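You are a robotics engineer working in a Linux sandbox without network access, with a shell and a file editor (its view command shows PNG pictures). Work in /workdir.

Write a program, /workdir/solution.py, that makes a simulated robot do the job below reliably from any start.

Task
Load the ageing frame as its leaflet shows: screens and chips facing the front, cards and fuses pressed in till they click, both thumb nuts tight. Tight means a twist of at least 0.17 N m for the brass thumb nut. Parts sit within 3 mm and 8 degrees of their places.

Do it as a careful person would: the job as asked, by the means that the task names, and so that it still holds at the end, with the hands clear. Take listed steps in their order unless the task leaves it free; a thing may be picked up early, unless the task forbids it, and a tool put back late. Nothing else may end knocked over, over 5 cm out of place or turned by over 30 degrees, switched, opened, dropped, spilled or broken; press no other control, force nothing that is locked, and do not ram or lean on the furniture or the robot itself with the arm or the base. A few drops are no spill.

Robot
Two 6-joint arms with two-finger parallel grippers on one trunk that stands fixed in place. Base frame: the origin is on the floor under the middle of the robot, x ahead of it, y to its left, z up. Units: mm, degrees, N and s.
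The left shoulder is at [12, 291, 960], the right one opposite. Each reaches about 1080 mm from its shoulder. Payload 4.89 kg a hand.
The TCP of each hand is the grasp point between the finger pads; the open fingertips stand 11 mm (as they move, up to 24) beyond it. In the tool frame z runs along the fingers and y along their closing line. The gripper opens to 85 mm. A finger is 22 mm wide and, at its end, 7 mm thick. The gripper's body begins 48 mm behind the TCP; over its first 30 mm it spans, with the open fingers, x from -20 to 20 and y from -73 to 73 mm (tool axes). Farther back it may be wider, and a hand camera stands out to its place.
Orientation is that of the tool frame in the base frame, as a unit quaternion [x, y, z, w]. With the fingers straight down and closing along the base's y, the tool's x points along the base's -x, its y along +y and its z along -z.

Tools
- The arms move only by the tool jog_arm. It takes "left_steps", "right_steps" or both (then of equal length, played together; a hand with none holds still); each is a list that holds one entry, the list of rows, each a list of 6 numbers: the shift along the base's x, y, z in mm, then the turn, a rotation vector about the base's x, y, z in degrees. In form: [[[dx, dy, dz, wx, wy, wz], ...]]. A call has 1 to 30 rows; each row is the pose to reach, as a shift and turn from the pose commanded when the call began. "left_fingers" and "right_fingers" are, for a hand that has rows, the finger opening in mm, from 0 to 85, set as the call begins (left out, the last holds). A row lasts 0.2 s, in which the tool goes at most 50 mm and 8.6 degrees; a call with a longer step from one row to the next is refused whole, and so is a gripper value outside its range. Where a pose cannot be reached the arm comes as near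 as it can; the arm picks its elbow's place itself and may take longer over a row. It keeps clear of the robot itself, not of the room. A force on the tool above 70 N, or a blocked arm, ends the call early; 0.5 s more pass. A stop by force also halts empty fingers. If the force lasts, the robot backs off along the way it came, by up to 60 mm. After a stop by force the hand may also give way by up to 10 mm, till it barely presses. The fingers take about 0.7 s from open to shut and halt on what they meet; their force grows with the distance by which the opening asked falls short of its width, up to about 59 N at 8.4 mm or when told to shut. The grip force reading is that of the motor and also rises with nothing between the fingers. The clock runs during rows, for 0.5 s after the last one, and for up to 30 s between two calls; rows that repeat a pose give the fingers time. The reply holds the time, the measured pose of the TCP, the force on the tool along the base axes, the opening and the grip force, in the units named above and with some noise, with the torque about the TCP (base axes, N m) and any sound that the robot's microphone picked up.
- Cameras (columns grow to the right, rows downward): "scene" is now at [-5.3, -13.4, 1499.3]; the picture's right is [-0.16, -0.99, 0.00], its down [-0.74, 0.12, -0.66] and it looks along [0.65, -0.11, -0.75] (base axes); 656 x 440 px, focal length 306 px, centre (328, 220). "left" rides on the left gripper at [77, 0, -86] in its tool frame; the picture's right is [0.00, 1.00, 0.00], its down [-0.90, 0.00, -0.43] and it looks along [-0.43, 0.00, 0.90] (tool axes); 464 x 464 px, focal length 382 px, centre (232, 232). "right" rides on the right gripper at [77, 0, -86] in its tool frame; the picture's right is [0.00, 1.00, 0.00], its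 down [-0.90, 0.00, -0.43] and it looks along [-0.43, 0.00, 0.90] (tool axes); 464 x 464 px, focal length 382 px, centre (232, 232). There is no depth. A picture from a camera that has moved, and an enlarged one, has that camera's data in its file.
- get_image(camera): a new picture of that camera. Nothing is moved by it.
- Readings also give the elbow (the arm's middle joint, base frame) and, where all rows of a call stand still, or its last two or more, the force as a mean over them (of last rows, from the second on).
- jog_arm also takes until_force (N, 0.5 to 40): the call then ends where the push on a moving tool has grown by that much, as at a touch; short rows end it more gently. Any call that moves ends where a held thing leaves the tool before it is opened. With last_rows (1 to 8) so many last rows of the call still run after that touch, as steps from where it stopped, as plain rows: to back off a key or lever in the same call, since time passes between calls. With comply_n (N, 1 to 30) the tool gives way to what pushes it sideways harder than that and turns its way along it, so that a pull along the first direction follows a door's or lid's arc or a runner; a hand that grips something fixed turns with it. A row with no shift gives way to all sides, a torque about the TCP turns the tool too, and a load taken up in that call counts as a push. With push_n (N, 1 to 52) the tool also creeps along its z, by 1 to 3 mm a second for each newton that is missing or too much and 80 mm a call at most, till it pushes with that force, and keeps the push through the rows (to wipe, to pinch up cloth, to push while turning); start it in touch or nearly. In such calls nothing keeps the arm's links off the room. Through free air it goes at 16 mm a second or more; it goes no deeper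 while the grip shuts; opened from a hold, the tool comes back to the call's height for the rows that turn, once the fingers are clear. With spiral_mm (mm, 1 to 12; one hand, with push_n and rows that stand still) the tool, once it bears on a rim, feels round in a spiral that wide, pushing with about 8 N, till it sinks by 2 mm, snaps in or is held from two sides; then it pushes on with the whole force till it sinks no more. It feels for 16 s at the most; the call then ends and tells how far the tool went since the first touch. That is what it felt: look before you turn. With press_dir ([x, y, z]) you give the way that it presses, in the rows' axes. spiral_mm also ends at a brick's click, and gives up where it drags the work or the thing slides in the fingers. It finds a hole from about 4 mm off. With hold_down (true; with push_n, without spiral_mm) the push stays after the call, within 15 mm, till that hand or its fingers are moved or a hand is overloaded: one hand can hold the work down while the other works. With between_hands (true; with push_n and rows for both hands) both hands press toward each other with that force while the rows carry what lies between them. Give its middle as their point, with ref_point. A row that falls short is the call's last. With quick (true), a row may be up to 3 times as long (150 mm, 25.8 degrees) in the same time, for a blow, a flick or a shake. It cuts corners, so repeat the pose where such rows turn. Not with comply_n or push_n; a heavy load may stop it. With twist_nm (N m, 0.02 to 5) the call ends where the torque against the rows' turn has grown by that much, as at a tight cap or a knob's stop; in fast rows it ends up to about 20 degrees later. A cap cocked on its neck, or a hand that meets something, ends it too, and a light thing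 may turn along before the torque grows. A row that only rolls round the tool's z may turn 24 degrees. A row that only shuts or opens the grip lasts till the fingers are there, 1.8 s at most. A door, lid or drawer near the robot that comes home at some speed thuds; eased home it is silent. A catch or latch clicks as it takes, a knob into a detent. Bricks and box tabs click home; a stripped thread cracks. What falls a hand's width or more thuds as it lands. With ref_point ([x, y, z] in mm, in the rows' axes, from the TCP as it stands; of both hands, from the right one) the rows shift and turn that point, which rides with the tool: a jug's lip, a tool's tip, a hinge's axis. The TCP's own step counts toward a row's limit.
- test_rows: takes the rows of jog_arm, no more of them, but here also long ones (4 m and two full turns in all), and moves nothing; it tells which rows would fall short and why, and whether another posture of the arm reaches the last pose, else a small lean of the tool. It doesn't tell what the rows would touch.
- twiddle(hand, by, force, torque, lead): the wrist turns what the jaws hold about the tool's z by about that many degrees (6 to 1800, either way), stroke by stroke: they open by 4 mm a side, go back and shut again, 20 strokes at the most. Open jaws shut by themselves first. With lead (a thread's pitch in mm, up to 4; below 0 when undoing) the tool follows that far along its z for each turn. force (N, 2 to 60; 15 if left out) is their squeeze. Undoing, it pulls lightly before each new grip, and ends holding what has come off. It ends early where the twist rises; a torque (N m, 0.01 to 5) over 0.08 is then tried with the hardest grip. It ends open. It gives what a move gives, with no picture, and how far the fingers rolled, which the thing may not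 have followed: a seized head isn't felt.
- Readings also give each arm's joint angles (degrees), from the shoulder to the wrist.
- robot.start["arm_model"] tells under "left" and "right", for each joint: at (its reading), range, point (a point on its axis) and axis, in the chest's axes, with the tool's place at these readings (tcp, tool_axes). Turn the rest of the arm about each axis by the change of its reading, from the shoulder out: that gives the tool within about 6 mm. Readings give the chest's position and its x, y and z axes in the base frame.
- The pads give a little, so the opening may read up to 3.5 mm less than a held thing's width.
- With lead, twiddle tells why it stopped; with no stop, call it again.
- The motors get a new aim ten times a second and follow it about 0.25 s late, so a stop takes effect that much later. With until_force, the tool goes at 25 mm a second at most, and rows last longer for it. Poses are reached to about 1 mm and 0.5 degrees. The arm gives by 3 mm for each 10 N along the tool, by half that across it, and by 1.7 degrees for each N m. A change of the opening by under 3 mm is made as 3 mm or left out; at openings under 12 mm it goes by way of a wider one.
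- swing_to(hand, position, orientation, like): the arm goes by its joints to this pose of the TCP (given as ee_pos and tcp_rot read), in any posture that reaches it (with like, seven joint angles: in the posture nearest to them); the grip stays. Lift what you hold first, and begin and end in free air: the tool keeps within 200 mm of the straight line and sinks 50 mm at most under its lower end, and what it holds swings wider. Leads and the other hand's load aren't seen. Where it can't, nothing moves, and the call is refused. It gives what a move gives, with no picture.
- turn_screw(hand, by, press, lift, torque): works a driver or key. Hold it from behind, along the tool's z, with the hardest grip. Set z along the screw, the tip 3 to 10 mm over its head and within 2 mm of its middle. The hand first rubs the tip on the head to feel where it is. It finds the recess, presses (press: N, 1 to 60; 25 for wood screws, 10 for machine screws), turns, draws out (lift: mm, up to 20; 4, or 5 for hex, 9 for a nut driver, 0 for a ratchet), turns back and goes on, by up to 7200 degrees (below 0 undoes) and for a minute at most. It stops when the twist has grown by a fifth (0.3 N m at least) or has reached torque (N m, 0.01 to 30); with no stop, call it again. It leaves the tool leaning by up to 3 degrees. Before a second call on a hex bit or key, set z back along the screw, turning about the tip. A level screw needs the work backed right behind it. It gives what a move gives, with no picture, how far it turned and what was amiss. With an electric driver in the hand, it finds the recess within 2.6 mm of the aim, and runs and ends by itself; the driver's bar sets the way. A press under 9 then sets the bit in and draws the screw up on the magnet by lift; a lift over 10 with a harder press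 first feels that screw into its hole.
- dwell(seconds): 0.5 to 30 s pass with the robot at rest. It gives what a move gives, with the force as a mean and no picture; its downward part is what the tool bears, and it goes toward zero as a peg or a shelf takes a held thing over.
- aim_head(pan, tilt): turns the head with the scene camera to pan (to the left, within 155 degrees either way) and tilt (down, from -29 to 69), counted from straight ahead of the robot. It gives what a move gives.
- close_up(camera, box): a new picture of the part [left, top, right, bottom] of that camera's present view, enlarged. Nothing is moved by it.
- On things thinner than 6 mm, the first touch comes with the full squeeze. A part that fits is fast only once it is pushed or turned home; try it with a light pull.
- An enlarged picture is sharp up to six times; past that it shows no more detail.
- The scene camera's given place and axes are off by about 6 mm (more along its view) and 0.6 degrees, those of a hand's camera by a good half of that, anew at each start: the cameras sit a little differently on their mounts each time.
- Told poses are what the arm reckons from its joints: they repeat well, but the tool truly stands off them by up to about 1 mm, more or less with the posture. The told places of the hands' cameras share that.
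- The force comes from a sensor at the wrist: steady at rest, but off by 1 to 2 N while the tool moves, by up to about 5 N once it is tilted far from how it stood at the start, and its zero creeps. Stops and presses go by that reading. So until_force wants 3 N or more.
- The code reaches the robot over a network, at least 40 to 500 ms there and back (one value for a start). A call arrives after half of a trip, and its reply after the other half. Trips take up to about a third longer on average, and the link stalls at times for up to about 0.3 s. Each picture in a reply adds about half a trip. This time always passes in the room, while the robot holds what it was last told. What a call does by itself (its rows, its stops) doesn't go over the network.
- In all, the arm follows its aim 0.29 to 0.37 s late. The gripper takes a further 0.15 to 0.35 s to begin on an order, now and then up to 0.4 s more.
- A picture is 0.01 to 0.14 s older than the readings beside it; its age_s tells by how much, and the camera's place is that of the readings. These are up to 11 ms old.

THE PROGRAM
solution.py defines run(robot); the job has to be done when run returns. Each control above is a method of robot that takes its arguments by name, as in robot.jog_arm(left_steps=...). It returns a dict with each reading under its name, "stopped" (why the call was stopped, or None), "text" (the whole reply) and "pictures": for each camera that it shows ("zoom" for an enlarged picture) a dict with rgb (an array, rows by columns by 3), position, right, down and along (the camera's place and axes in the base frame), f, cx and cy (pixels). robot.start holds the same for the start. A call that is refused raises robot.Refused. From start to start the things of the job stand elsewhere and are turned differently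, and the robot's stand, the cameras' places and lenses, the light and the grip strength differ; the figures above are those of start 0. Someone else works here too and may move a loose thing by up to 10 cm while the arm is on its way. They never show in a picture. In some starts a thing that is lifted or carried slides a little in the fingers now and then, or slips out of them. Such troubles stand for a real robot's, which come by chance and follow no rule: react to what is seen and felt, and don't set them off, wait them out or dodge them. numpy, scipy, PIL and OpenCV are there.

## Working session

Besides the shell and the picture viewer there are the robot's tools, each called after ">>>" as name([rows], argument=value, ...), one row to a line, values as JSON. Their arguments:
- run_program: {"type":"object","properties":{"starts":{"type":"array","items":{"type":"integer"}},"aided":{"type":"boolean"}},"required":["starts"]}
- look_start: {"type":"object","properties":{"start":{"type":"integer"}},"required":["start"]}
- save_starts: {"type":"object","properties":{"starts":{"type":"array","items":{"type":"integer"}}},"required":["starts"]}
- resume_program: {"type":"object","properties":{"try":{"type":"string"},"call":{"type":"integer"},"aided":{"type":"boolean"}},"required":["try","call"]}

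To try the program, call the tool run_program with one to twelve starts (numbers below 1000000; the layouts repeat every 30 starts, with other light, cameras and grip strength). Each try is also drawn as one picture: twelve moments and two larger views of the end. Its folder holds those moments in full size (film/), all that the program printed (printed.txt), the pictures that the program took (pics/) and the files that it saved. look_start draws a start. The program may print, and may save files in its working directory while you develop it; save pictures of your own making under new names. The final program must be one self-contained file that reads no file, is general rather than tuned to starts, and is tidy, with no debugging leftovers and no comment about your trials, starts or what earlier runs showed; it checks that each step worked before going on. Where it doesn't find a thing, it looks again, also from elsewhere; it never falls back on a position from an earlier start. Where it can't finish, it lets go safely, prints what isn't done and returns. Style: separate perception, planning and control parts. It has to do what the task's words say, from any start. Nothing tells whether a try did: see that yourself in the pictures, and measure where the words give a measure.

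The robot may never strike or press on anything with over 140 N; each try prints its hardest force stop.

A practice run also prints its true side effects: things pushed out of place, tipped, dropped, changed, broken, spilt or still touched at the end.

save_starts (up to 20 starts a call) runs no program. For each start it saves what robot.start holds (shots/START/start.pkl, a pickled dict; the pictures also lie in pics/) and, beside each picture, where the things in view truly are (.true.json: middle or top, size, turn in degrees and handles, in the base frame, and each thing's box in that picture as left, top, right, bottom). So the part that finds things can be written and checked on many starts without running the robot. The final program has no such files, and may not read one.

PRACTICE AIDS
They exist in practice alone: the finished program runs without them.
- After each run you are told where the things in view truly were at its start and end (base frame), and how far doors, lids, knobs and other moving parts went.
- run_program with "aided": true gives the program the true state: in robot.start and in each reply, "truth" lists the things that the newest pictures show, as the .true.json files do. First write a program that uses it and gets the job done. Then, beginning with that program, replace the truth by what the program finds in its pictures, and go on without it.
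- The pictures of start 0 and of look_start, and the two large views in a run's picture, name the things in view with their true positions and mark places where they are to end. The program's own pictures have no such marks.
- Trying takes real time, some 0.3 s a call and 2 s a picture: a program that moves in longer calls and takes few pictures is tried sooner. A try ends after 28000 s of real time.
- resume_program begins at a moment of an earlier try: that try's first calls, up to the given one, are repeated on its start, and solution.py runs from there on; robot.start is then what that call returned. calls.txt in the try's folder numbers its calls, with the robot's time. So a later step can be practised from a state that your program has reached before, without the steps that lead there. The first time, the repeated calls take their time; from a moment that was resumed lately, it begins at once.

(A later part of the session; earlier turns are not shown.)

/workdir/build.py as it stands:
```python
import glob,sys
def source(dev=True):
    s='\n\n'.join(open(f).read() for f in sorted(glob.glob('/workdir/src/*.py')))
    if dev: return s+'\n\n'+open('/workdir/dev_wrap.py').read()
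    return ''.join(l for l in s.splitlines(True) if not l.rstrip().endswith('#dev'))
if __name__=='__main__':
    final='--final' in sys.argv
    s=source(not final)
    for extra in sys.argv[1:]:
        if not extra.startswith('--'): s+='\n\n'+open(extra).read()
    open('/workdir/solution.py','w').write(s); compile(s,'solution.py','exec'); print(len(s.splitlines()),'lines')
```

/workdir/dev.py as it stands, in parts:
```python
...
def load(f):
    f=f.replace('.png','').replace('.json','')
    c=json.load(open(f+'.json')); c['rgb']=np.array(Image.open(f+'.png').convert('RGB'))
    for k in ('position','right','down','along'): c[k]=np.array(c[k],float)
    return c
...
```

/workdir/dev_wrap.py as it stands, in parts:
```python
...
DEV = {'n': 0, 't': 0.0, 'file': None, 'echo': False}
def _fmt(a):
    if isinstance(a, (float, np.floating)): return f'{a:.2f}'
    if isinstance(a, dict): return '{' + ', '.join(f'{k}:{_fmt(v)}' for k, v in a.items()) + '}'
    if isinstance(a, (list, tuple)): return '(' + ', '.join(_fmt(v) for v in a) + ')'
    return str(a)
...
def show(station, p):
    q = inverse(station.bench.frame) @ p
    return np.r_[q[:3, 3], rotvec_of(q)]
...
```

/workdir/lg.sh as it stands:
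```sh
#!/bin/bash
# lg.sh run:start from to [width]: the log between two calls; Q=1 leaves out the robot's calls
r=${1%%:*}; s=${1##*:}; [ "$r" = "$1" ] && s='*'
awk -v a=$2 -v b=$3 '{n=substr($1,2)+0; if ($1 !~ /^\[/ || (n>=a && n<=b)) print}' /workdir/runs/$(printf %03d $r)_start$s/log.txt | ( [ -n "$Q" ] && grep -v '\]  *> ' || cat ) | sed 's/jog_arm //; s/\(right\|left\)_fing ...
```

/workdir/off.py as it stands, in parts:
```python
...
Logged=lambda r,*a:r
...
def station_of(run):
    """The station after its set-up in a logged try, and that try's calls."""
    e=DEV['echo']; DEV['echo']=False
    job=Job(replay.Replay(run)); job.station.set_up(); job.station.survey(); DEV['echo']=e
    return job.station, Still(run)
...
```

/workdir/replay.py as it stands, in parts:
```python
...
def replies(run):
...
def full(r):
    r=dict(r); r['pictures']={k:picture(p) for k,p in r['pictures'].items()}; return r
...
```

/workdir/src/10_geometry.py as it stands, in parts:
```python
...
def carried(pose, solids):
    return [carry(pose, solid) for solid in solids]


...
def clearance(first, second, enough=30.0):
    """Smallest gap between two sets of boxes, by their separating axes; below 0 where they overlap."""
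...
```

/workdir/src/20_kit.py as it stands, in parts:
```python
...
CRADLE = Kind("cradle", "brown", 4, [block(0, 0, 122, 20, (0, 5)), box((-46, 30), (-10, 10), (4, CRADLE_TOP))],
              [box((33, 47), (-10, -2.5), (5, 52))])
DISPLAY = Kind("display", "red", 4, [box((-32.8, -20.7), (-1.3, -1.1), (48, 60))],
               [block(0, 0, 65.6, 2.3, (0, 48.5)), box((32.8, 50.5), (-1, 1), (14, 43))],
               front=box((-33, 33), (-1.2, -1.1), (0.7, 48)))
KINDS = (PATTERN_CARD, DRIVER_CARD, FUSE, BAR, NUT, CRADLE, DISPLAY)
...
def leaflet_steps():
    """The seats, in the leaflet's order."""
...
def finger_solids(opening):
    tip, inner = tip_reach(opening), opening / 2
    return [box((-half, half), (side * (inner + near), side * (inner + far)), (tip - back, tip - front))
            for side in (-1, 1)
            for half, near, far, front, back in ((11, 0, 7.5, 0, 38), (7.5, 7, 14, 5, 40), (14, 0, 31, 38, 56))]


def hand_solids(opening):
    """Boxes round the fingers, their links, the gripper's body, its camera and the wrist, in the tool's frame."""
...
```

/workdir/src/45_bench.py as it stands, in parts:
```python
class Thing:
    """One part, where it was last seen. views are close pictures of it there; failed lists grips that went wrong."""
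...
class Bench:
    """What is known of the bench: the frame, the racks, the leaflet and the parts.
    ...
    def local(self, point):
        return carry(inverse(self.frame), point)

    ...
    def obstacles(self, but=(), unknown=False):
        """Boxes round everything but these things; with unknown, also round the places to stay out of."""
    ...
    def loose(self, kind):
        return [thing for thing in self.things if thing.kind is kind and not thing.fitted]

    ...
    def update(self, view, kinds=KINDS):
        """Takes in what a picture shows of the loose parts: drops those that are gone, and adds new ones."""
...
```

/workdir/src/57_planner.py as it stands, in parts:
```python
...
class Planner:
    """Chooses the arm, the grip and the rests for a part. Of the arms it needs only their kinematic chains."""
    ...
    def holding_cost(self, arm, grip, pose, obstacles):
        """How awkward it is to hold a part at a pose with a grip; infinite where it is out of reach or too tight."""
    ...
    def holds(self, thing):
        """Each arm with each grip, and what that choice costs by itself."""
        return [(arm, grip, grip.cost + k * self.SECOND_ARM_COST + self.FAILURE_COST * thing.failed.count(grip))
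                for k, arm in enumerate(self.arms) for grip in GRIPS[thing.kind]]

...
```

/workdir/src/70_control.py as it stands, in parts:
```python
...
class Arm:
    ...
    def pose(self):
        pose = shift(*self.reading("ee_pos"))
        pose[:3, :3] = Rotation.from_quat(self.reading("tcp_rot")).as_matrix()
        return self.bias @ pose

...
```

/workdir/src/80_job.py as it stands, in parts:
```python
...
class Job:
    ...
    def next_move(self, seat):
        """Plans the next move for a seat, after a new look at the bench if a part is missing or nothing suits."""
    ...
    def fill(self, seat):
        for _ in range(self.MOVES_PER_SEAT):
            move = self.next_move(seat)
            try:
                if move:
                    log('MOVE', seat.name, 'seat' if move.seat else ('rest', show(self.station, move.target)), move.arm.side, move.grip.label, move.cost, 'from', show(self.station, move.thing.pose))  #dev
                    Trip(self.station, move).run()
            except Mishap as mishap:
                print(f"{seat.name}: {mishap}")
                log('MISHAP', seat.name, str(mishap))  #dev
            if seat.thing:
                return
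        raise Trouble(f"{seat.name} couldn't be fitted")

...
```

```bash
cd /workdir && cat >> dev_wrap.py <<'EOF'
def dump_state(job):
    st, b = job.station, job.station.bench
    if not DEV['file'] or b is None: return
    state = dict(frame=b.frame, rack=b.fuse_rack, leaflet=b.leaflet, holders=[(k.name, p) for k, p in b.holders], surveyed=b.surveyed,
                 things=[(t.kind.name, t.pose, t.fitted, t.studied) for t in b.things],
                 seats=[None if s.thing is None else b.things.index(s.thing) for s in job.seats],
                 cams=[(c.mount, c.seat) for c in [st.scene] + list(st.cameras.values())], bias=[a.bias for a in st.arms])
    with open('states.pkl', 'ab') as f: pickle.dump((DEV['n'], state), f)
def states_of(run):
    import glob
    r, _, s = str(run).partition(':'); out = {}
    with open(glob.glob(f'/workdir/runs/{int(r):03d}_start{s or "*"}')[0] + '/states.pkl', 'rb') as f:
        while True:
            try: n, state = pickle.load(f); out[n] = state
            except EOFError: return out
def load_state(job, run, n):
    states = states_of(run); state = states[max(k for k in states if k <= n)]
    st = job.station; kinds = {k.name: k for k in KINDS}
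    b = st.bench = Bench(state['frame']); st.planner = Planner(b, st.arms)
    b.fuse_rack, b.leaflet, b.surveyed = state['rack'], state['leaflet'], state['surveyed']
    b.holders = [(kinds[k], p) for k, p in state['holders']]
    for k, p, fitted, studied in state['things']:
        t = Thing(kinds[k], p); t.fitted, t.studied = fitted, studied; b.things.append(t)
    for s, k in zip(job.seats, state['seats']): s.thing = None if k is None else b.things[k]
    for c, (mount, seat) in zip([st.scene] + list(st.cameras.values()), state['cams']): c.mount, c.seat = mount, seat
    for a, bias in zip(st.arms, state['bias']): a.bias = bias
def resumed(robot, run, n):
    import glob, json
    from PIL import Image
    r, _, s = str(run).partition(':'); folder = glob.glob(f'/workdir/runs/{int(r):03d}_start{s or "*"}')[0]
    first = pickle.load(open(folder + '/replies.pkl', 'rb'))[3]
    start = dict(first); start.update({k: v for k, v in robot.start.items() if k not in ('pictures', 'arm_model')})
    start['pictures'] = {k: dict(p, rgb=np.full((440, 656, 3) if k == 'scene' else (464, 464, 3), 128, np.uint8)) for k, p in first['pictures'].items()}
    robot = Logged(robot, n); robot.start = start
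    job = Job(robot); load_state(job, run, n)
    return job
EOF
python3 - <<'EOF'
def sub(path, old, new, count=1):
    s=open(path).read()
    assert old in s, (path, old)
    open(path,'w').write(s.replace(old,new,count))
sub('/workdir/src/80_job.py', "            move = self.next_move(seat)\n", "            dump_state(self)  #dev\n            move = self.next_move(seat)\n            dump_state(self)  #dev\n")
EOF
./lg.sh 18:0 349 353 260; ./lg.sh 18:0 374 378 260; Q=1 ./lg.sh 18:4 0 70 150 | grep 'found\|search\|rack \['
cat > tmp/t5.py <<'EOF'
exec(open('/workdir/off.py').read())
st,S=station_of('18:4'); DEV['echo']=False
b=st.bench
import pickle
c=[t for t in b.things if t.kind is CRADLE]
for t in b.things: print(t.kind.name, show(st,t.pose))
t=[t for t in c if abs(b.local(t.middle)[0])<150 and b.local(t.middle)[1]>90][0]
seats=leaflet_steps()
for s in seats:
    if s.kind in (CRADLE,DISPLAY): continue
    th=b.loose(s.kind)[0]; th.pose=b.frame@s.place; th.fitted=True
for o in c:
    if o is not t: b.things.remove(o)
obs=b.obstacles([t],unknown=True)
for arm,grip,cost in st.planner.holds(t):
    if arm.side!='right': continue
    tool=t.pose@grip.pose
    print(_fmt(grip.label), round(clearance(carried(tool,finger_solids(grip.width)+hand_solids(grip.opening)),obs),1), round(clearance(carried(tool,finger_solids(grip.opening)),obs),1), st.planner.holding_cost(arm,grip,t.pose,obs))
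EOF
python3 tmp/t5.py
```

```text
[349 670s] > r 17 {until_force:4} [635. -46.7 855.7] F [-0.8 -0.4 1.3] M [-0.15 -0.02 -0.01] w 23.70 g 58.40 stopped in row 10 (right hand): touch
[349 670s] contact [-132.2 63.03 59.04 -0.32 -0.15 45.27]
[350 735s] > twiddle r 0 {hand:right, by:1800, force:20, torque:0.25, lead:1} [634. -46.9 854.3] F [-0.5 0.1 0. ] M [-0.03 -0.07 -0.01] w 35.10 g 0 fingers rolled: 1030.0 | strokes: 7
[350 735s] twiddle None [-132.63 62.66 57.64 0.04 0.12 -84.94]
[351 799s] > twiddle r 0 {hand:right, by:1800, force:20, torque:0.25, lead:1} [634.1 -46.2 853.6] F [-0.4 0.8 0.8] M [-0.13 -0.06 0. ] w 35.10 g 0 fingers rolled: 900.0 | strokes: 6
[351 799s] twiddle None [-132.72 62.98 56.94 0.15 -0.79 -84.68]
[352 833s] > twiddle r 0 {hand:right, by:1800, force:20, torque:0.25, lead:1} [633.4 -46.4 853.7] F [-0.5 0.6 0.8] M [-0.11 -0.07 -0.01] w 35.10 g 0.10 fingers rolled: 202.0 | strokes: 4 | stopped: the twist at the wrist rose to the torque asked for
[352 833s] twiddle the twist at the wrist rose to the torque asked for [-133.37 61.94 57.04 -0.76 -0.34 47.79]
[353 835s] > r 1 {f:33} [633.4 -46.4 853.7] F [-0.9 0.6 0.8] M [-0.11 -0.12 -0.01] w 32 g 0.10 
[374 872s] > r 16 {until_force:4} [ 822.4 -234.7 855.4] F [-0.1 0.1 0.5] M [-0.02 -0.08 0. ] w 22.40 g 58.60 stopped in row 8 (right hand): touch
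[374 872s] contact [133.71 64. 59.22 0.05 -0.1 44.81]
[375 937s] > twiddle r 0 {hand:right, by:1800, force:20, torque:0.25, lead:1} [ 822.4 -234.9 852.3] F [-1. 0.1 0.5] M [-0.03 -0.14 -0.01] w 34.10 g 0.10 fingers rolled: 1050.0 | strokes: 7
[375 937s] twiddle None [ 133.22 62.89 56.11 -0.28 0.35 -105.52]
[376 1000s] > twiddle r 0 {hand:right, by:1800, force:20, torque:0.25, lead:1} [ 822.2 -234.5 849.9] F [-0.7 0.3 0.3] M [-0.05 -0.09 -0.01] w 34.10 g 0 fingers rolled: 900.0 | strokes: 6
[376 1000s] twiddle None [ 133.13 62.83 53.72 0.08 -0.51 -105.77]
[377 1035s] > twiddle r 0 {hand:right, by:1800, force:20, torque:0.25, lead:1} [ 822.4 -234.6 849.6] F [-0.9 0.4 0.3] M [-0.07 -0.13 -0.01] w 34.10 g 0.10 fingers rolled: 202.0 | strokes: 4 | stopped: the twist at the wrist rose to the torque asked for
[377 1035s] twiddle the twist at the wrist rose to the torque asked for [133.79 63.82 53.41 -0.31 -0.12 32.41]
[378 1036s] > r 1 {f:33} [ 822.4 -234.6 849.6] F [-0.8 0.5 0.2] M [-0.09 -0.11 -0.01] w 34.10 g 0 
[23 45s] found blue pattern card [212.39 84.68 15.05] -44.94 1.02 score 0.92 0.56
[23 45s] found green driver card [212.32 153.02 15.05] -45.02 1.27 score 0.89 0.62
[23 45s] found green driver card [212.2 118.92 15.05] -45 1.61 score 0.84 0.66
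[23 45s] found green driver card [212.3 50.59 15.05] -45.14 1.30 score 0.85 0.62
[23 45s] found green driver card [212.04 16.42 15.05] -45.11 1.31 score 0.82 0.64
[23 45s] found clamp bar [ 10.26 167.42 -24. ] -45.59 0.01 score 0.89 1
[23 45s] found thumb nut [ 41.78 -139.75 -19. ] -0.23 0 score 0.90 0.72
[23 45s] found thumb nut [ 114.06 -152.94 -19. ] -0.25 0 score 0.89 0.94
[23 45s] found cradle [-236.65 87.15 -20.87] -29.58 0.01 score 0.69 0.99
[23 45s] found cradle [-310.35 -36.46 -20.87] -132.67 0.01 score 0.60 0.90
[23 45s] found cradle [-279.49 206.32 -20.87] -1.92 0.01 score 0.74 0.99
[23 45s] found display [-266.97 -38.14 30. ] -45.14 2.08 score 0.90 0.89
[23 45s] found display [-266.88 -72.33 30. ] -45.11 1.44 score 0.92 0.86
[23 45s] found display [-267.57 -140.75 30. ] -45.03 0.35 score 0.76 0.74
[23 45s] found display [-266.66 -106.47 30. ] -45.12 0.79 score 0.71 0.80
[27 59s] rack [200.2 -87.95 -28. ] [0.93 0.69 0. ] 0.56
[27 59s] found fuse [ 195.07 -160.34 -25.4 ] 123.48 89.92 score 0.75 0.50
[27 59s] found fuse [200.34 -37.22 -10.3 ] -44.66 0 score 0.65 1
[27 59s] found fuse [200.27 -71.4 -10.3 ] -44.54 0 score 0.66 0.92
[27 59s] found fuse [ 200.3 -105.5 -10.3] -44.78 0 score 0.62 0.92
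[27 59s] search (cradle) [ -20. -110. -28.]
[32 64s] search (cradle) [-20. 110. -28.]
[37 68s] found cradle [-85.93 112.04 -20.86] -46.96 0.01 score 0.73 0.95
blue pattern card [212.37  85.37 -24.     1.02   0.02   0.2 ]
green driver card [212.31 153.89 -23.99   1.27   0.02   0.13]
green driver card [212.19 120.01 -23.99   1.61   0.02   0.14]
green driver card [212.29  51.47 -23.99   1.3    0.01   0.01]
green driver card [212.03  17.32 -23.99   1.31   0.01   0.03]
clamp bar [ 10.26 167.42 -28.    -0.01   0.    -0.45]
thumb nut [ 114.06 -152.94  -28.      0.     -0.     44.89]
thumb nut [  41.78 -139.75  -28.     -0.     -0.     44.92]
cradle [-279.49  206.32  -28.      0.     -0.01   43.22]
cradle [-236.65   87.15  -28.      0.     -0.01   15.57]
cradle [-310.35  -36.46  -28.      0.01    0.01  -87.53]
display [-240.21  -34.98  -23.92    2.08   -0.01    0.01]
display [-240.13  -69.76  -23.95    1.44   -0.      0.04]
display [-239.91 -104.51  -23.98    0.79    0.      0.02]
display [-240.83 -139.17  -24.      0.35    0.02    0.12]
fuse [200.34 -37.22 -23.3    0.     0.     0.48]
fuse [200.27 -71.4  -23.3    0.     0.     0.6 ]
fuse [ 200.3  -105.5   -23.3     0.      0.      0.37]
fuse [ 192.51 -173.08  -25.4    12.07  121.3   121.3 ]
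cradle [-85.94 112.04 -27.99  -0.01   0.01  -1.82]
((0, 0, 9), 0, 0, 4) -14.9 -9.2 inf
((0, 0, 9), 0, 10, 4) -15.9 -9.3 inf
((0, 0, 9), 0, -10, 4) -15.4 -9.2 inf
((0, 0, 9), 0, 20, 4) -15.9 -9.4 inf
((0, 0, 9), 0, -20, 4) -16.6 -9.1 inf
((0, 0, 9), 0, 28, 4) -16.5 -9.5 inf
((0, 0, 9), 0, -28, 4) -27.1 -9.1 inf
((-25, 0, 9), 0, 0, 4) -14.9 -8.4 inf
((-25, 0, 9), 0, 10, 4) -15.3 -8.5 inf
((-25, 0, 9), 0, -10, 4) -20.1 -8.4 inf
((-25, 0, 9), 0, 20, 4) -15.6 -8.6 inf
((-25, 0, 9), 0, -20, 4) -19.9 -8.4 inf
((-25, 0, 9), 0, 28, 4) -16.5 -8.7 inf
((-25, 0, 9), 0, -28, 4) -14.1 -8.3 inf
((0, 0, 9), 180, 0, 4) -14.9 -9.2 inf
((0, 0, 9), 180, 10, 4) -15.4 -9.2 inf
((0, 0, 9), 180, -10, 4) -15.9 -9.3 inf
((0, 0, 9), 180, 20, 4) -16.6 -9.1 inf
((0, 0, 9), 180, -20, 4) -15.9 -9.4 inf
((0, 0, 9), 180, 28, 4) -27.1 -9.1 inf
((0, 0, 9), 180, -28, 4) -16.5 -9.5 inf
((-25, 0, 9), 180, 0, 4) -14.9 -8.4 inf
((-25, 0, 9), 180, 10, 4) -20.1 -8.4 inf
((-25, 0, 9), 180, -10, 4) -15.3 -8.5 inf
((-25, 0, 9), 180, 20, 4) -19.9 -8.4 inf
((-25, 0, 9), 180, -20, 4) -15.6 -8.6 inf
((-25, 0, 9), 180, 28, 4) -14.1 -8.3 inf
((-25, 0, 9), 180, -28, 4) -16.5 -8.7 inf
((40, -6.25, 42), 0, 0, 5) -6.9 -6.9 inf
((40, -6.25, 42), 0, 10, 5) -7.2 -7.2 inf
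((40, -6.25, 42), 0, -10, 5) -6.8 -6.8 inf
((40, -6.25, 42), 0, 20, 5) -7.4 -7.4 inf
((40, -6.25, 42), 0, -20, 5) -6.6 -6.6 inf
((40, -6.25, 42), 0, 28, 5) -7.6 -7.6 inf
((40, -6.25, 42), 0, -28, 5) -7.0 -6.4 inf
((40, -6.25, 42), 180, 0, 5) -6.9 -6.9 inf
((40, -6.25, 42), 180, 10, 5) -6.8 -6.8 inf
((40, -6.25, 42), 180, -10, 5) -7.2 -7.2 inf
((40, -6.25, 42), 180, 20, 5) -6.6 -6.6 inf
((40, -6.25, 42), 180, -20, 5) -7.4 -7.4 inf
((40, -6.25, 42), 180, 28, 5) -7.0 -6.4 inf
((40, -6.25, 42), 180, -28, 5) -7.6 -7.6 inf
```

```bash
cd /workdir && wc -l src/*.py dev_wrap.py build.py off.py && ls runs | tail -20
```

```text
  163 src/10_geometry.py
  138 src/20_kit.py
  246 src/30_outline.py
  227 src/40_finding.py
  160 src/45_bench.py
   69 src/50_kinematics.py
   72 src/52_grips.py
   40 src/55_routes.py
  125 src/57_planner.py
  124 src/70_control.py
  180 src/74_station.py
  263 src/76_trip.py
   60 src/80_job.py
   78 dev_wrap.py
   11 build.py
   37 off.py
 1993 total
002_start1
003_start0
005_start0
006_start0
007_start0
008_start0
009_start0
010_start0
011_start0
012_start0
013_start0
014_start0
014_start9
015_start0
015_start21
015_start4
016_start0
017_start0
018_start0
018_start4
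```

```bash
cd /workdir && cat src/10_geometry.py src/20_kit.py
```

```text
"""Loads the ageing frame as its leaflet shows: cards, fuses, clamp bar, thumb nuts, cradles, displays.

Parts of this file: geometry, the kit's dimensions, perception, planning, control, and the job's steps.
Units are mm, degrees and N. A pose is a 4 x 4 matrix.
"""
import itertools

import cv2
import numpy as np
from scipy import ndimage
from scipy.optimize import least_squares
from scipy.spatial.transform import Rotation

# ======================================================================================================
# Geometry
# ======================================================================================================

X, Y, Z = np.eye(3)


def turn(rotvec):
    """Pose that turns by a rotation vector."""
    result = np.eye(4)
    result[:3, :3] = Rotation.from_rotvec(np.radians(rotvec)).as_matrix()
    return result


def shift(x=0.0, y=0.0, z=0.0):
    result = np.eye(4)
    result[:3, 3] = x, y, z
    return result


def placed(position, yaw=0.0):
    """Upright pose at a position."""
    return shift(*position) @ turn(Z * yaw)


def nudge(six):
    """Pose from a shift and a rotation vector."""
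    return shift(*six[:3]) @ turn(six[3:6])


def inverse(pose):
    result = np.eye(4)
    result[:3, :3] = pose[:3, :3].T
    result[:3, 3] = -pose[:3, :3].T @ pose[:3, 3]
    return result


def carry(pose, points):
    return np.asarray(points, float) @ pose[:3, :3].T + pose[:3, 3]


def rotvec_of(pose):
    return np.degrees(Rotation.from_matrix(pose[:3, :3]).as_rotvec())


def step_between(start, end):
    """Shift and rotation vector, in the base's axes, that lead from one pose to another."""
    return np.r_[end[:3, 3] - start[:3, 3], rotvec_of(end @ inverse(start))]


def stepped(pose, step):
    """The pose after a shift and a turn about its own origin, both in the base's axes."""
    result = turn(step[3:6]) @ pose
    result[:3, 3] = pose[:3, 3] + step[:3]
    return result


def yaw_of(pose):
    return float(np.degrees(np.arctan2(pose[1, 0], pose[0, 0])))


def tilt_of(pose):
    return float(np.degrees(np.arccos(np.clip(pose[2, 2], -1, 1))))


def wrapped(angle, period=360.0):
    return (angle + period / 2) % period - period / 2


def length(vector):
    return float(np.linalg.norm(vector))


def box(xs, ys, zs):
    return np.array(list(itertools.product(xs, ys, zs)), float)


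def block(x, y, size_x, size_y, zs):
    return box((x - size_x / 2, x + size_x / 2), (y - size_y / 2, y + size_y / 2), zs)


def cylinder(x, y, radius, zs, corners=24):
    angles = np.arange(corners) * 2 * np.pi / corners
    return np.array([(x + radius * np.cos(a), y + radius * np.sin(a), z) for z in zs for a in angles])


def chamfered(solid, size):
    """A box with its edges cut off, which stands in for rounded ones."""
    inward = size * np.sign(solid.mean(0) - solid)
    return np.concatenate([solid + inward * (1 - axis) for axis in (X, Y, Z)])


def carried(pose, solids):
    return [carry(pose, solid) for solid in solids]


def strut(start, end, radius):
    """Box round a round link between two points."""
    along = (end - start) / length(end - start)
    side = np.cross(along, Z if abs(along[2]) < 0.9 else X)
    side /= length(side)
    axes = np.array([along, side, np.cross(along, side)])
    return start + box((-radius, length(end - start) + radius), (-radius, radius), (-radius, radius)) @ axes


def box_frames(solids):
    """Middles, axes and half sizes of boxes that are given by their corners."""
    corners = np.array(solids)
    edges = corners[:, [4, 2, 1]] - corners[:, :1]
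    sizes = np.linalg.norm(edges, axis=2)
    return corners.mean(1), edges / sizes[..., None], sizes / 2


def clearance(first, second, enough=30.0):
    """Smallest gap between two sets of boxes, by their separating axes; below 0 where they overlap."""
    if not len(first) or not len(second):
        return enough
    first, second = np.array(first), np.array(second)
    apart = np.maximum(first.min(1)[:, None] - second.max(1), second.min(1) - first.max(1)[:, None])
    a, b = np.nonzero(apart.max(2) < enough)
    if not len(a):
        return enough
    (middle_a, axes_a, half_a), (middle_b, axes_b, half_b) = box_frames(first[a]), box_frames(second[b])
    crossed = np.cross(axes_a[:, :, None], axes_b[:, None]).reshape(-1, 9, 3)
    sizes = np.linalg.norm(crossed, axis=2, keepdims=True)
    axes = np.concatenate([axes_a, axes_b, np.where(sizes > 0.05, crossed / np.maximum(sizes, 0.05), Z)], 1)
    gaps = np.abs(axes @ (middle_a - middle_b)[..., None])
    for box_axes, half in ((axes_a, half_a), (axes_b, half_b)):
        gaps -= np.abs(axes @ box_axes.transpose(0, 2, 1)) @ half[..., None]
    return float(min(gaps.max(1).min(), enough))


def blocked(eye, points, solids, grown=0.0):
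    """Which of the points are hidden from an eye by one of the boxes."""
    hidden = np.zeros(len(points), bool)
    if len(solids):
        rays = points - eye
        just_before = 1 - 1.5 / np.linalg.norm(rays, axis=1)
        for middle, axes, half in zip(*box_frames(solids)):
            origin, heading = axes @ (eye - middle), rays @ axes.T + 1e-9
            first, second = (-half - grown - origin) / heading, (half + grown - origin) / heading
            near, far = np.minimum(first, second).max(1), np.maximum(first, second).min(1)
            hidden |= (near < far) & (near > 0) & (near < just_before)
    return hidden


def filling(solid, counts=(6, 3, 3)):
    """Points spread through a solid's bounds, clear of its faces."""
    low, high = solid.min(0), solid.max(0)
    return box(*[low[k] + (high[k] - low[k]) * (np.arange(counts[k]) + 1) / (counts[k] + 1) for k in range(3)])
# ======================================================================================================
# The kit and the gripper
# ======================================================================================================
# A part's origin is the middle of its underside as it stands in the frame: x to the right, y to the back.
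# The frame's origin is the middle of its top face.

BENCH_HEIGHT = 740.0
FRAME_HEIGHT = 28.0
FRAME_HALF = (146.0, 93.0)
CARD_ROW, FUSE_ROW = 63.3, 23.2
PATTERN_COLUMN = -87.75
CHANNEL_COLUMNS = (-31.8, 12.2, 56.2, 100.2)
SOCKET_HEIGHT = 7.0
STUD_COLUMNS = (-133.0, 133.0)
STUD_SHOULDER, STUD_TOP = 42.0, 61.0
CRADLE_PLACES = ((68.0, -21.0), (-68.0, -21.0), (68.0, -69.0), (-68.0, -69.0))
PEG_OFFSET, PEG_HEIGHT = 54.0, 8.0
CRADLE_SLOT_X, CRADLE_SLOT_FLOOR, CRADLE_TOP = -8.0, 6.0, 16.0
RACK_FLOOR = 4.0

SOCKETS = ([block(PATTERN_COLUMN, CARD_ROW, 59.6, 9.0, (0, SOCKET_HEIGHT))]
           + [block(x, CARD_ROW, 41.4, 9.0, (0, SOCKET_HEIGHT)) for x in CHANNEL_COLUMNS]
           + [block(x, FUSE_ROW, 24.0, 11.5, (0, SOCKET_HEIGHT)) for x in CHANNEL_COLUMNS])
STUDS = ([block(x, CARD_ROW, 12, 12, (0, STUD_SHOULDER)) for x in STUD_COLUMNS]
         + [block(x, CARD_ROW, 6, 6, (0, STUD_TOP)) for x in STUD_COLUMNS])
PEGS = [block(x + side * PEG_OFFSET, y, 6, 6, (0, PEG_HEIGHT)) for x, y in CRADLE_PLACES for side in (-1, 1)]
FRAME_BODY = block(0, 0, 2 * FRAME_HALF[0], 2 * FRAME_HALF[1], (-FRAME_HEIGHT, 0))

FUSE_HOLDERS = (-51.0, -17.0, 17.0, 51.0)
FUSE_RACK = [block(0, 0, 30, 140, (0, RACK_FLOOR))] + [block(0, y, 26, 13, (0, 11.3)) for y in FUSE_HOLDERS]
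LEAFLET_WIDTH, LEAFLET_LEAN = 420.0, 28.0
LEAFLET_SHEET = carry(turn(X * -LEAFLET_LEAN), block(0, 1, LEAFLET_WIDTH, 2, (0, 300)))
LEAFLET = [carry(turn(X * -LEAFLET_LEAN), block(0, 17, LEAFLET_WIDTH + 8, 40, (0, 305))),
           block(0, 100, LEAFLET_WIDTH + 8, 200, (0, 3))]


class Kind:
    """A kind of part.

    coloured holds its solids in the cue's colour, of which the first few (badge) show nothing else;
    plain holds its other solids, and front is a dark patch on its front face.
    """

    def __init__(self, name, cue, count, coloured, plain=(), badge=None, front=None, bulk=None, period=360.0):
        self.name, self.cue, self.count, self.period = name, cue, count, period
        self.coloured, self.plain, self.front = list(coloured), list(plain), front
        self.badge = self.coloured[:badge]
        self.bulk = bulk or self.coloured + self.plain
        self.spots = np.concatenate([filling(solid) for solid in self.badge])
        self.middle = (self.spots.min(0) + self.spots.max(0)) / 2
        self.height = float(np.concatenate(self.bulk)[:, 2].max())

    def model(self, eye):
        """What an eye at this point of the part's frame can make out, by cue."""
        if self.front is not None and eye[1] < -0.2 * length(eye):
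            return {self.cue: self.coloured, "dark": [self.front]}
        return {self.cue: self.coloured}


def card_solids(width):
    return [block(0, 0, width - 0.7, 7.7, (34.1, 44)), block(0, 0, width, 1.9, (0, 34.1))]


PATTERN_CARD = Kind("blue pattern card", "blue", 1, card_solids(52.0), badge=1, period=180.0)
DRIVER_CARD = Kind("green driver card", "green", 4, card_solids(34.0), badge=1, period=180.0)
FUSE_BODY = block(0, 0, 19, 5.2, (6.9, 19.1))
FUSE_BLADES = [block(x, 0, 5.2, 0.8, (0, 6.9)) for x in (-4.6, 4.6)]
FUSE = Kind("fuse", "purple", 4, [chamfered(FUSE_BODY, 0.45)], FUSE_BLADES, bulk=[FUSE_BODY] + FUSE_BLADES,
            period=180.0)
BAR = Kind("clamp bar", "red", 1, [block(0, 0, 286, 16, (0, 8))], period=180.0)
NUT = Kind("thumb nut", "brass", 2, [cylinder(0, 0, 11.9, (4, 14), 14)], bulk=[block(0, 0, 22, 22, (0, 14))],
           period=360.0 / 14)
CRADLE = Kind("cradle", "brown", 4, [block(0, 0, 122, 20, (0, 5)), box((-46, 30), (-10, 10), (4, CRADLE_TOP))],
              [box((33, 47), (-10, -2.5), (5, 52))])
DISPLAY = Kind("display", "red", 4, [box((-32.8, -20.7), (-1.3, -1.1), (48, 60))],
               [block(0, 0, 65.6, 2.3, (0, 48.5)), box((32.8, 50.5), (-1, 1), (14, 43))],
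               front=box((-33, 33), (-1.2, -1.1), (0.7, 48)))
KINDS = (PATTERN_CARD, DRIVER_CARD, FUSE, BAR, NUT, CRADLE, DISPLAY)
CARDS = (PATTERN_CARD, DRIVER_CARD)

# The piece of rack that a card or a display stands in, in the part's frame.
HOLDERS = {PATTERN_CARD: [block(0, 0, 64, 36, (-RACK_FLOOR, 0)), block(0, 0, 60, 9, (0, 8))],
           DRIVER_CARD: [block(0, 0, 64, 36, (-RACK_FLOOR, 0)), block(0, 0, 42, 9, (0, 8))],
           DISPLAY: [block(0, 0, 80, 34, (-RACK_FLOOR, 0)), block(0, 0, 76, 10, (0, 10))]}


class Seat:
    """A part's place in the frame. entry is how far above it the part first meets its socket or pin."""

    def __init__(self, name, kind, place, entry):
        self.name, self.kind, self.place, self.entry = name, kind, shift(*place), entry
        self.clicks = kind is FUSE or kind in CARDS
        self.thing = None

    def poses(self, frame):
        spins = {FUSE: (0, 180), BAR: (0, 180), NUT: range(0, 360, 45)}.get(self.kind, (0,))
        return [frame @ self.place @ turn(Z * spin) for spin in spins]


def leaflet_steps():
    """The seats, in the leaflet's order."""
    channels = list(enumerate(CHANNEL_COLUMNS, 1))
    places = list(enumerate(CRADLE_PLACES, 1))
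    return ([Seat("pattern card", PATTERN_CARD, (PATTERN_COLUMN, CARD_ROW, 0), SOCKET_HEIGHT)]
            + [Seat(f"driver card {k}", DRIVER_CARD, (x, CARD_ROW, 0), SOCKET_HEIGHT) for k, x in channels]
            + [Seat(f"fuse {k}", FUSE, (x, FUSE_ROW, 0.4), SOCKET_HEIGHT - 0.4) for k, x in channels]
            + [Seat("clamp bar", BAR, (0, CARD_ROW, 44.5), 16.0)]
            + [Seat(f"thumb nut {k}", NUT, (x, CARD_ROW, 52.5), 10.5) for k, x in enumerate(STUD_COLUMNS, 1)]
            + [Seat(f"cradle {k}", CRADLE, (x, y, 0), PEG_HEIGHT) for k, (x, y) in places]
            + [Seat(f"display {k}", DISPLAY, (x + CRADLE_SLOT_X, y, CRADLE_SLOT_FLOOR), CRADLE_TOP - CRADLE_SLOT_FLOOR)
               for k, (x, y) in places])


FINGERS_DOWN = turn(Y * 180.0)
CAMERA_ON_TOOL = shift(77.0, 0, -86.0) @ turn(Y * -25.5) @ turn(Z * 90.0)
WIDE_OPEN = 85.0


def tip_reach(opening):
    """How far the fingertips stand beyond the TCP."""
    return float(np.interp(opening, (0, 20, 30, 40, 60, 85), (24, 24, 23.4, 22.5, 19, 11)))


def finger_solids(opening):
    tip, inner = tip_reach(opening), opening / 2
    return [box((-half, half), (side * (inner + near), side * (inner + far)), (tip - back, tip - front))
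            for side in (-1, 1)
            for half, near, far, front, back in ((11, 0, 7.5, 0, 38), (7.5, 7, 14, 5, 40), (14, 0, 31, 38, 56))]


def hand_solids(opening):
    """Boxes round the fingers, their links, the gripper's body, its camera and the wrist, in the tool's frame."""
    tip = tip_reach(opening)
    links = min(opening / 2 + 46, 76)
    return finger_solids(opening) + [
        block(0, 0, 39, 2 * links, (tip - 74, tip - 54)), block(0, 0, 39, 2 * max(links, 66), (-100, tip - 74)),
        block(0, 0, 78, 78, (-200, -82)), block(0, 0, 100, 100, (-300, -200)),
        box((-58, -30), (-20, 20), (-108, -68)), box((36, 102), (-15, 15), (-125, -82))]
```

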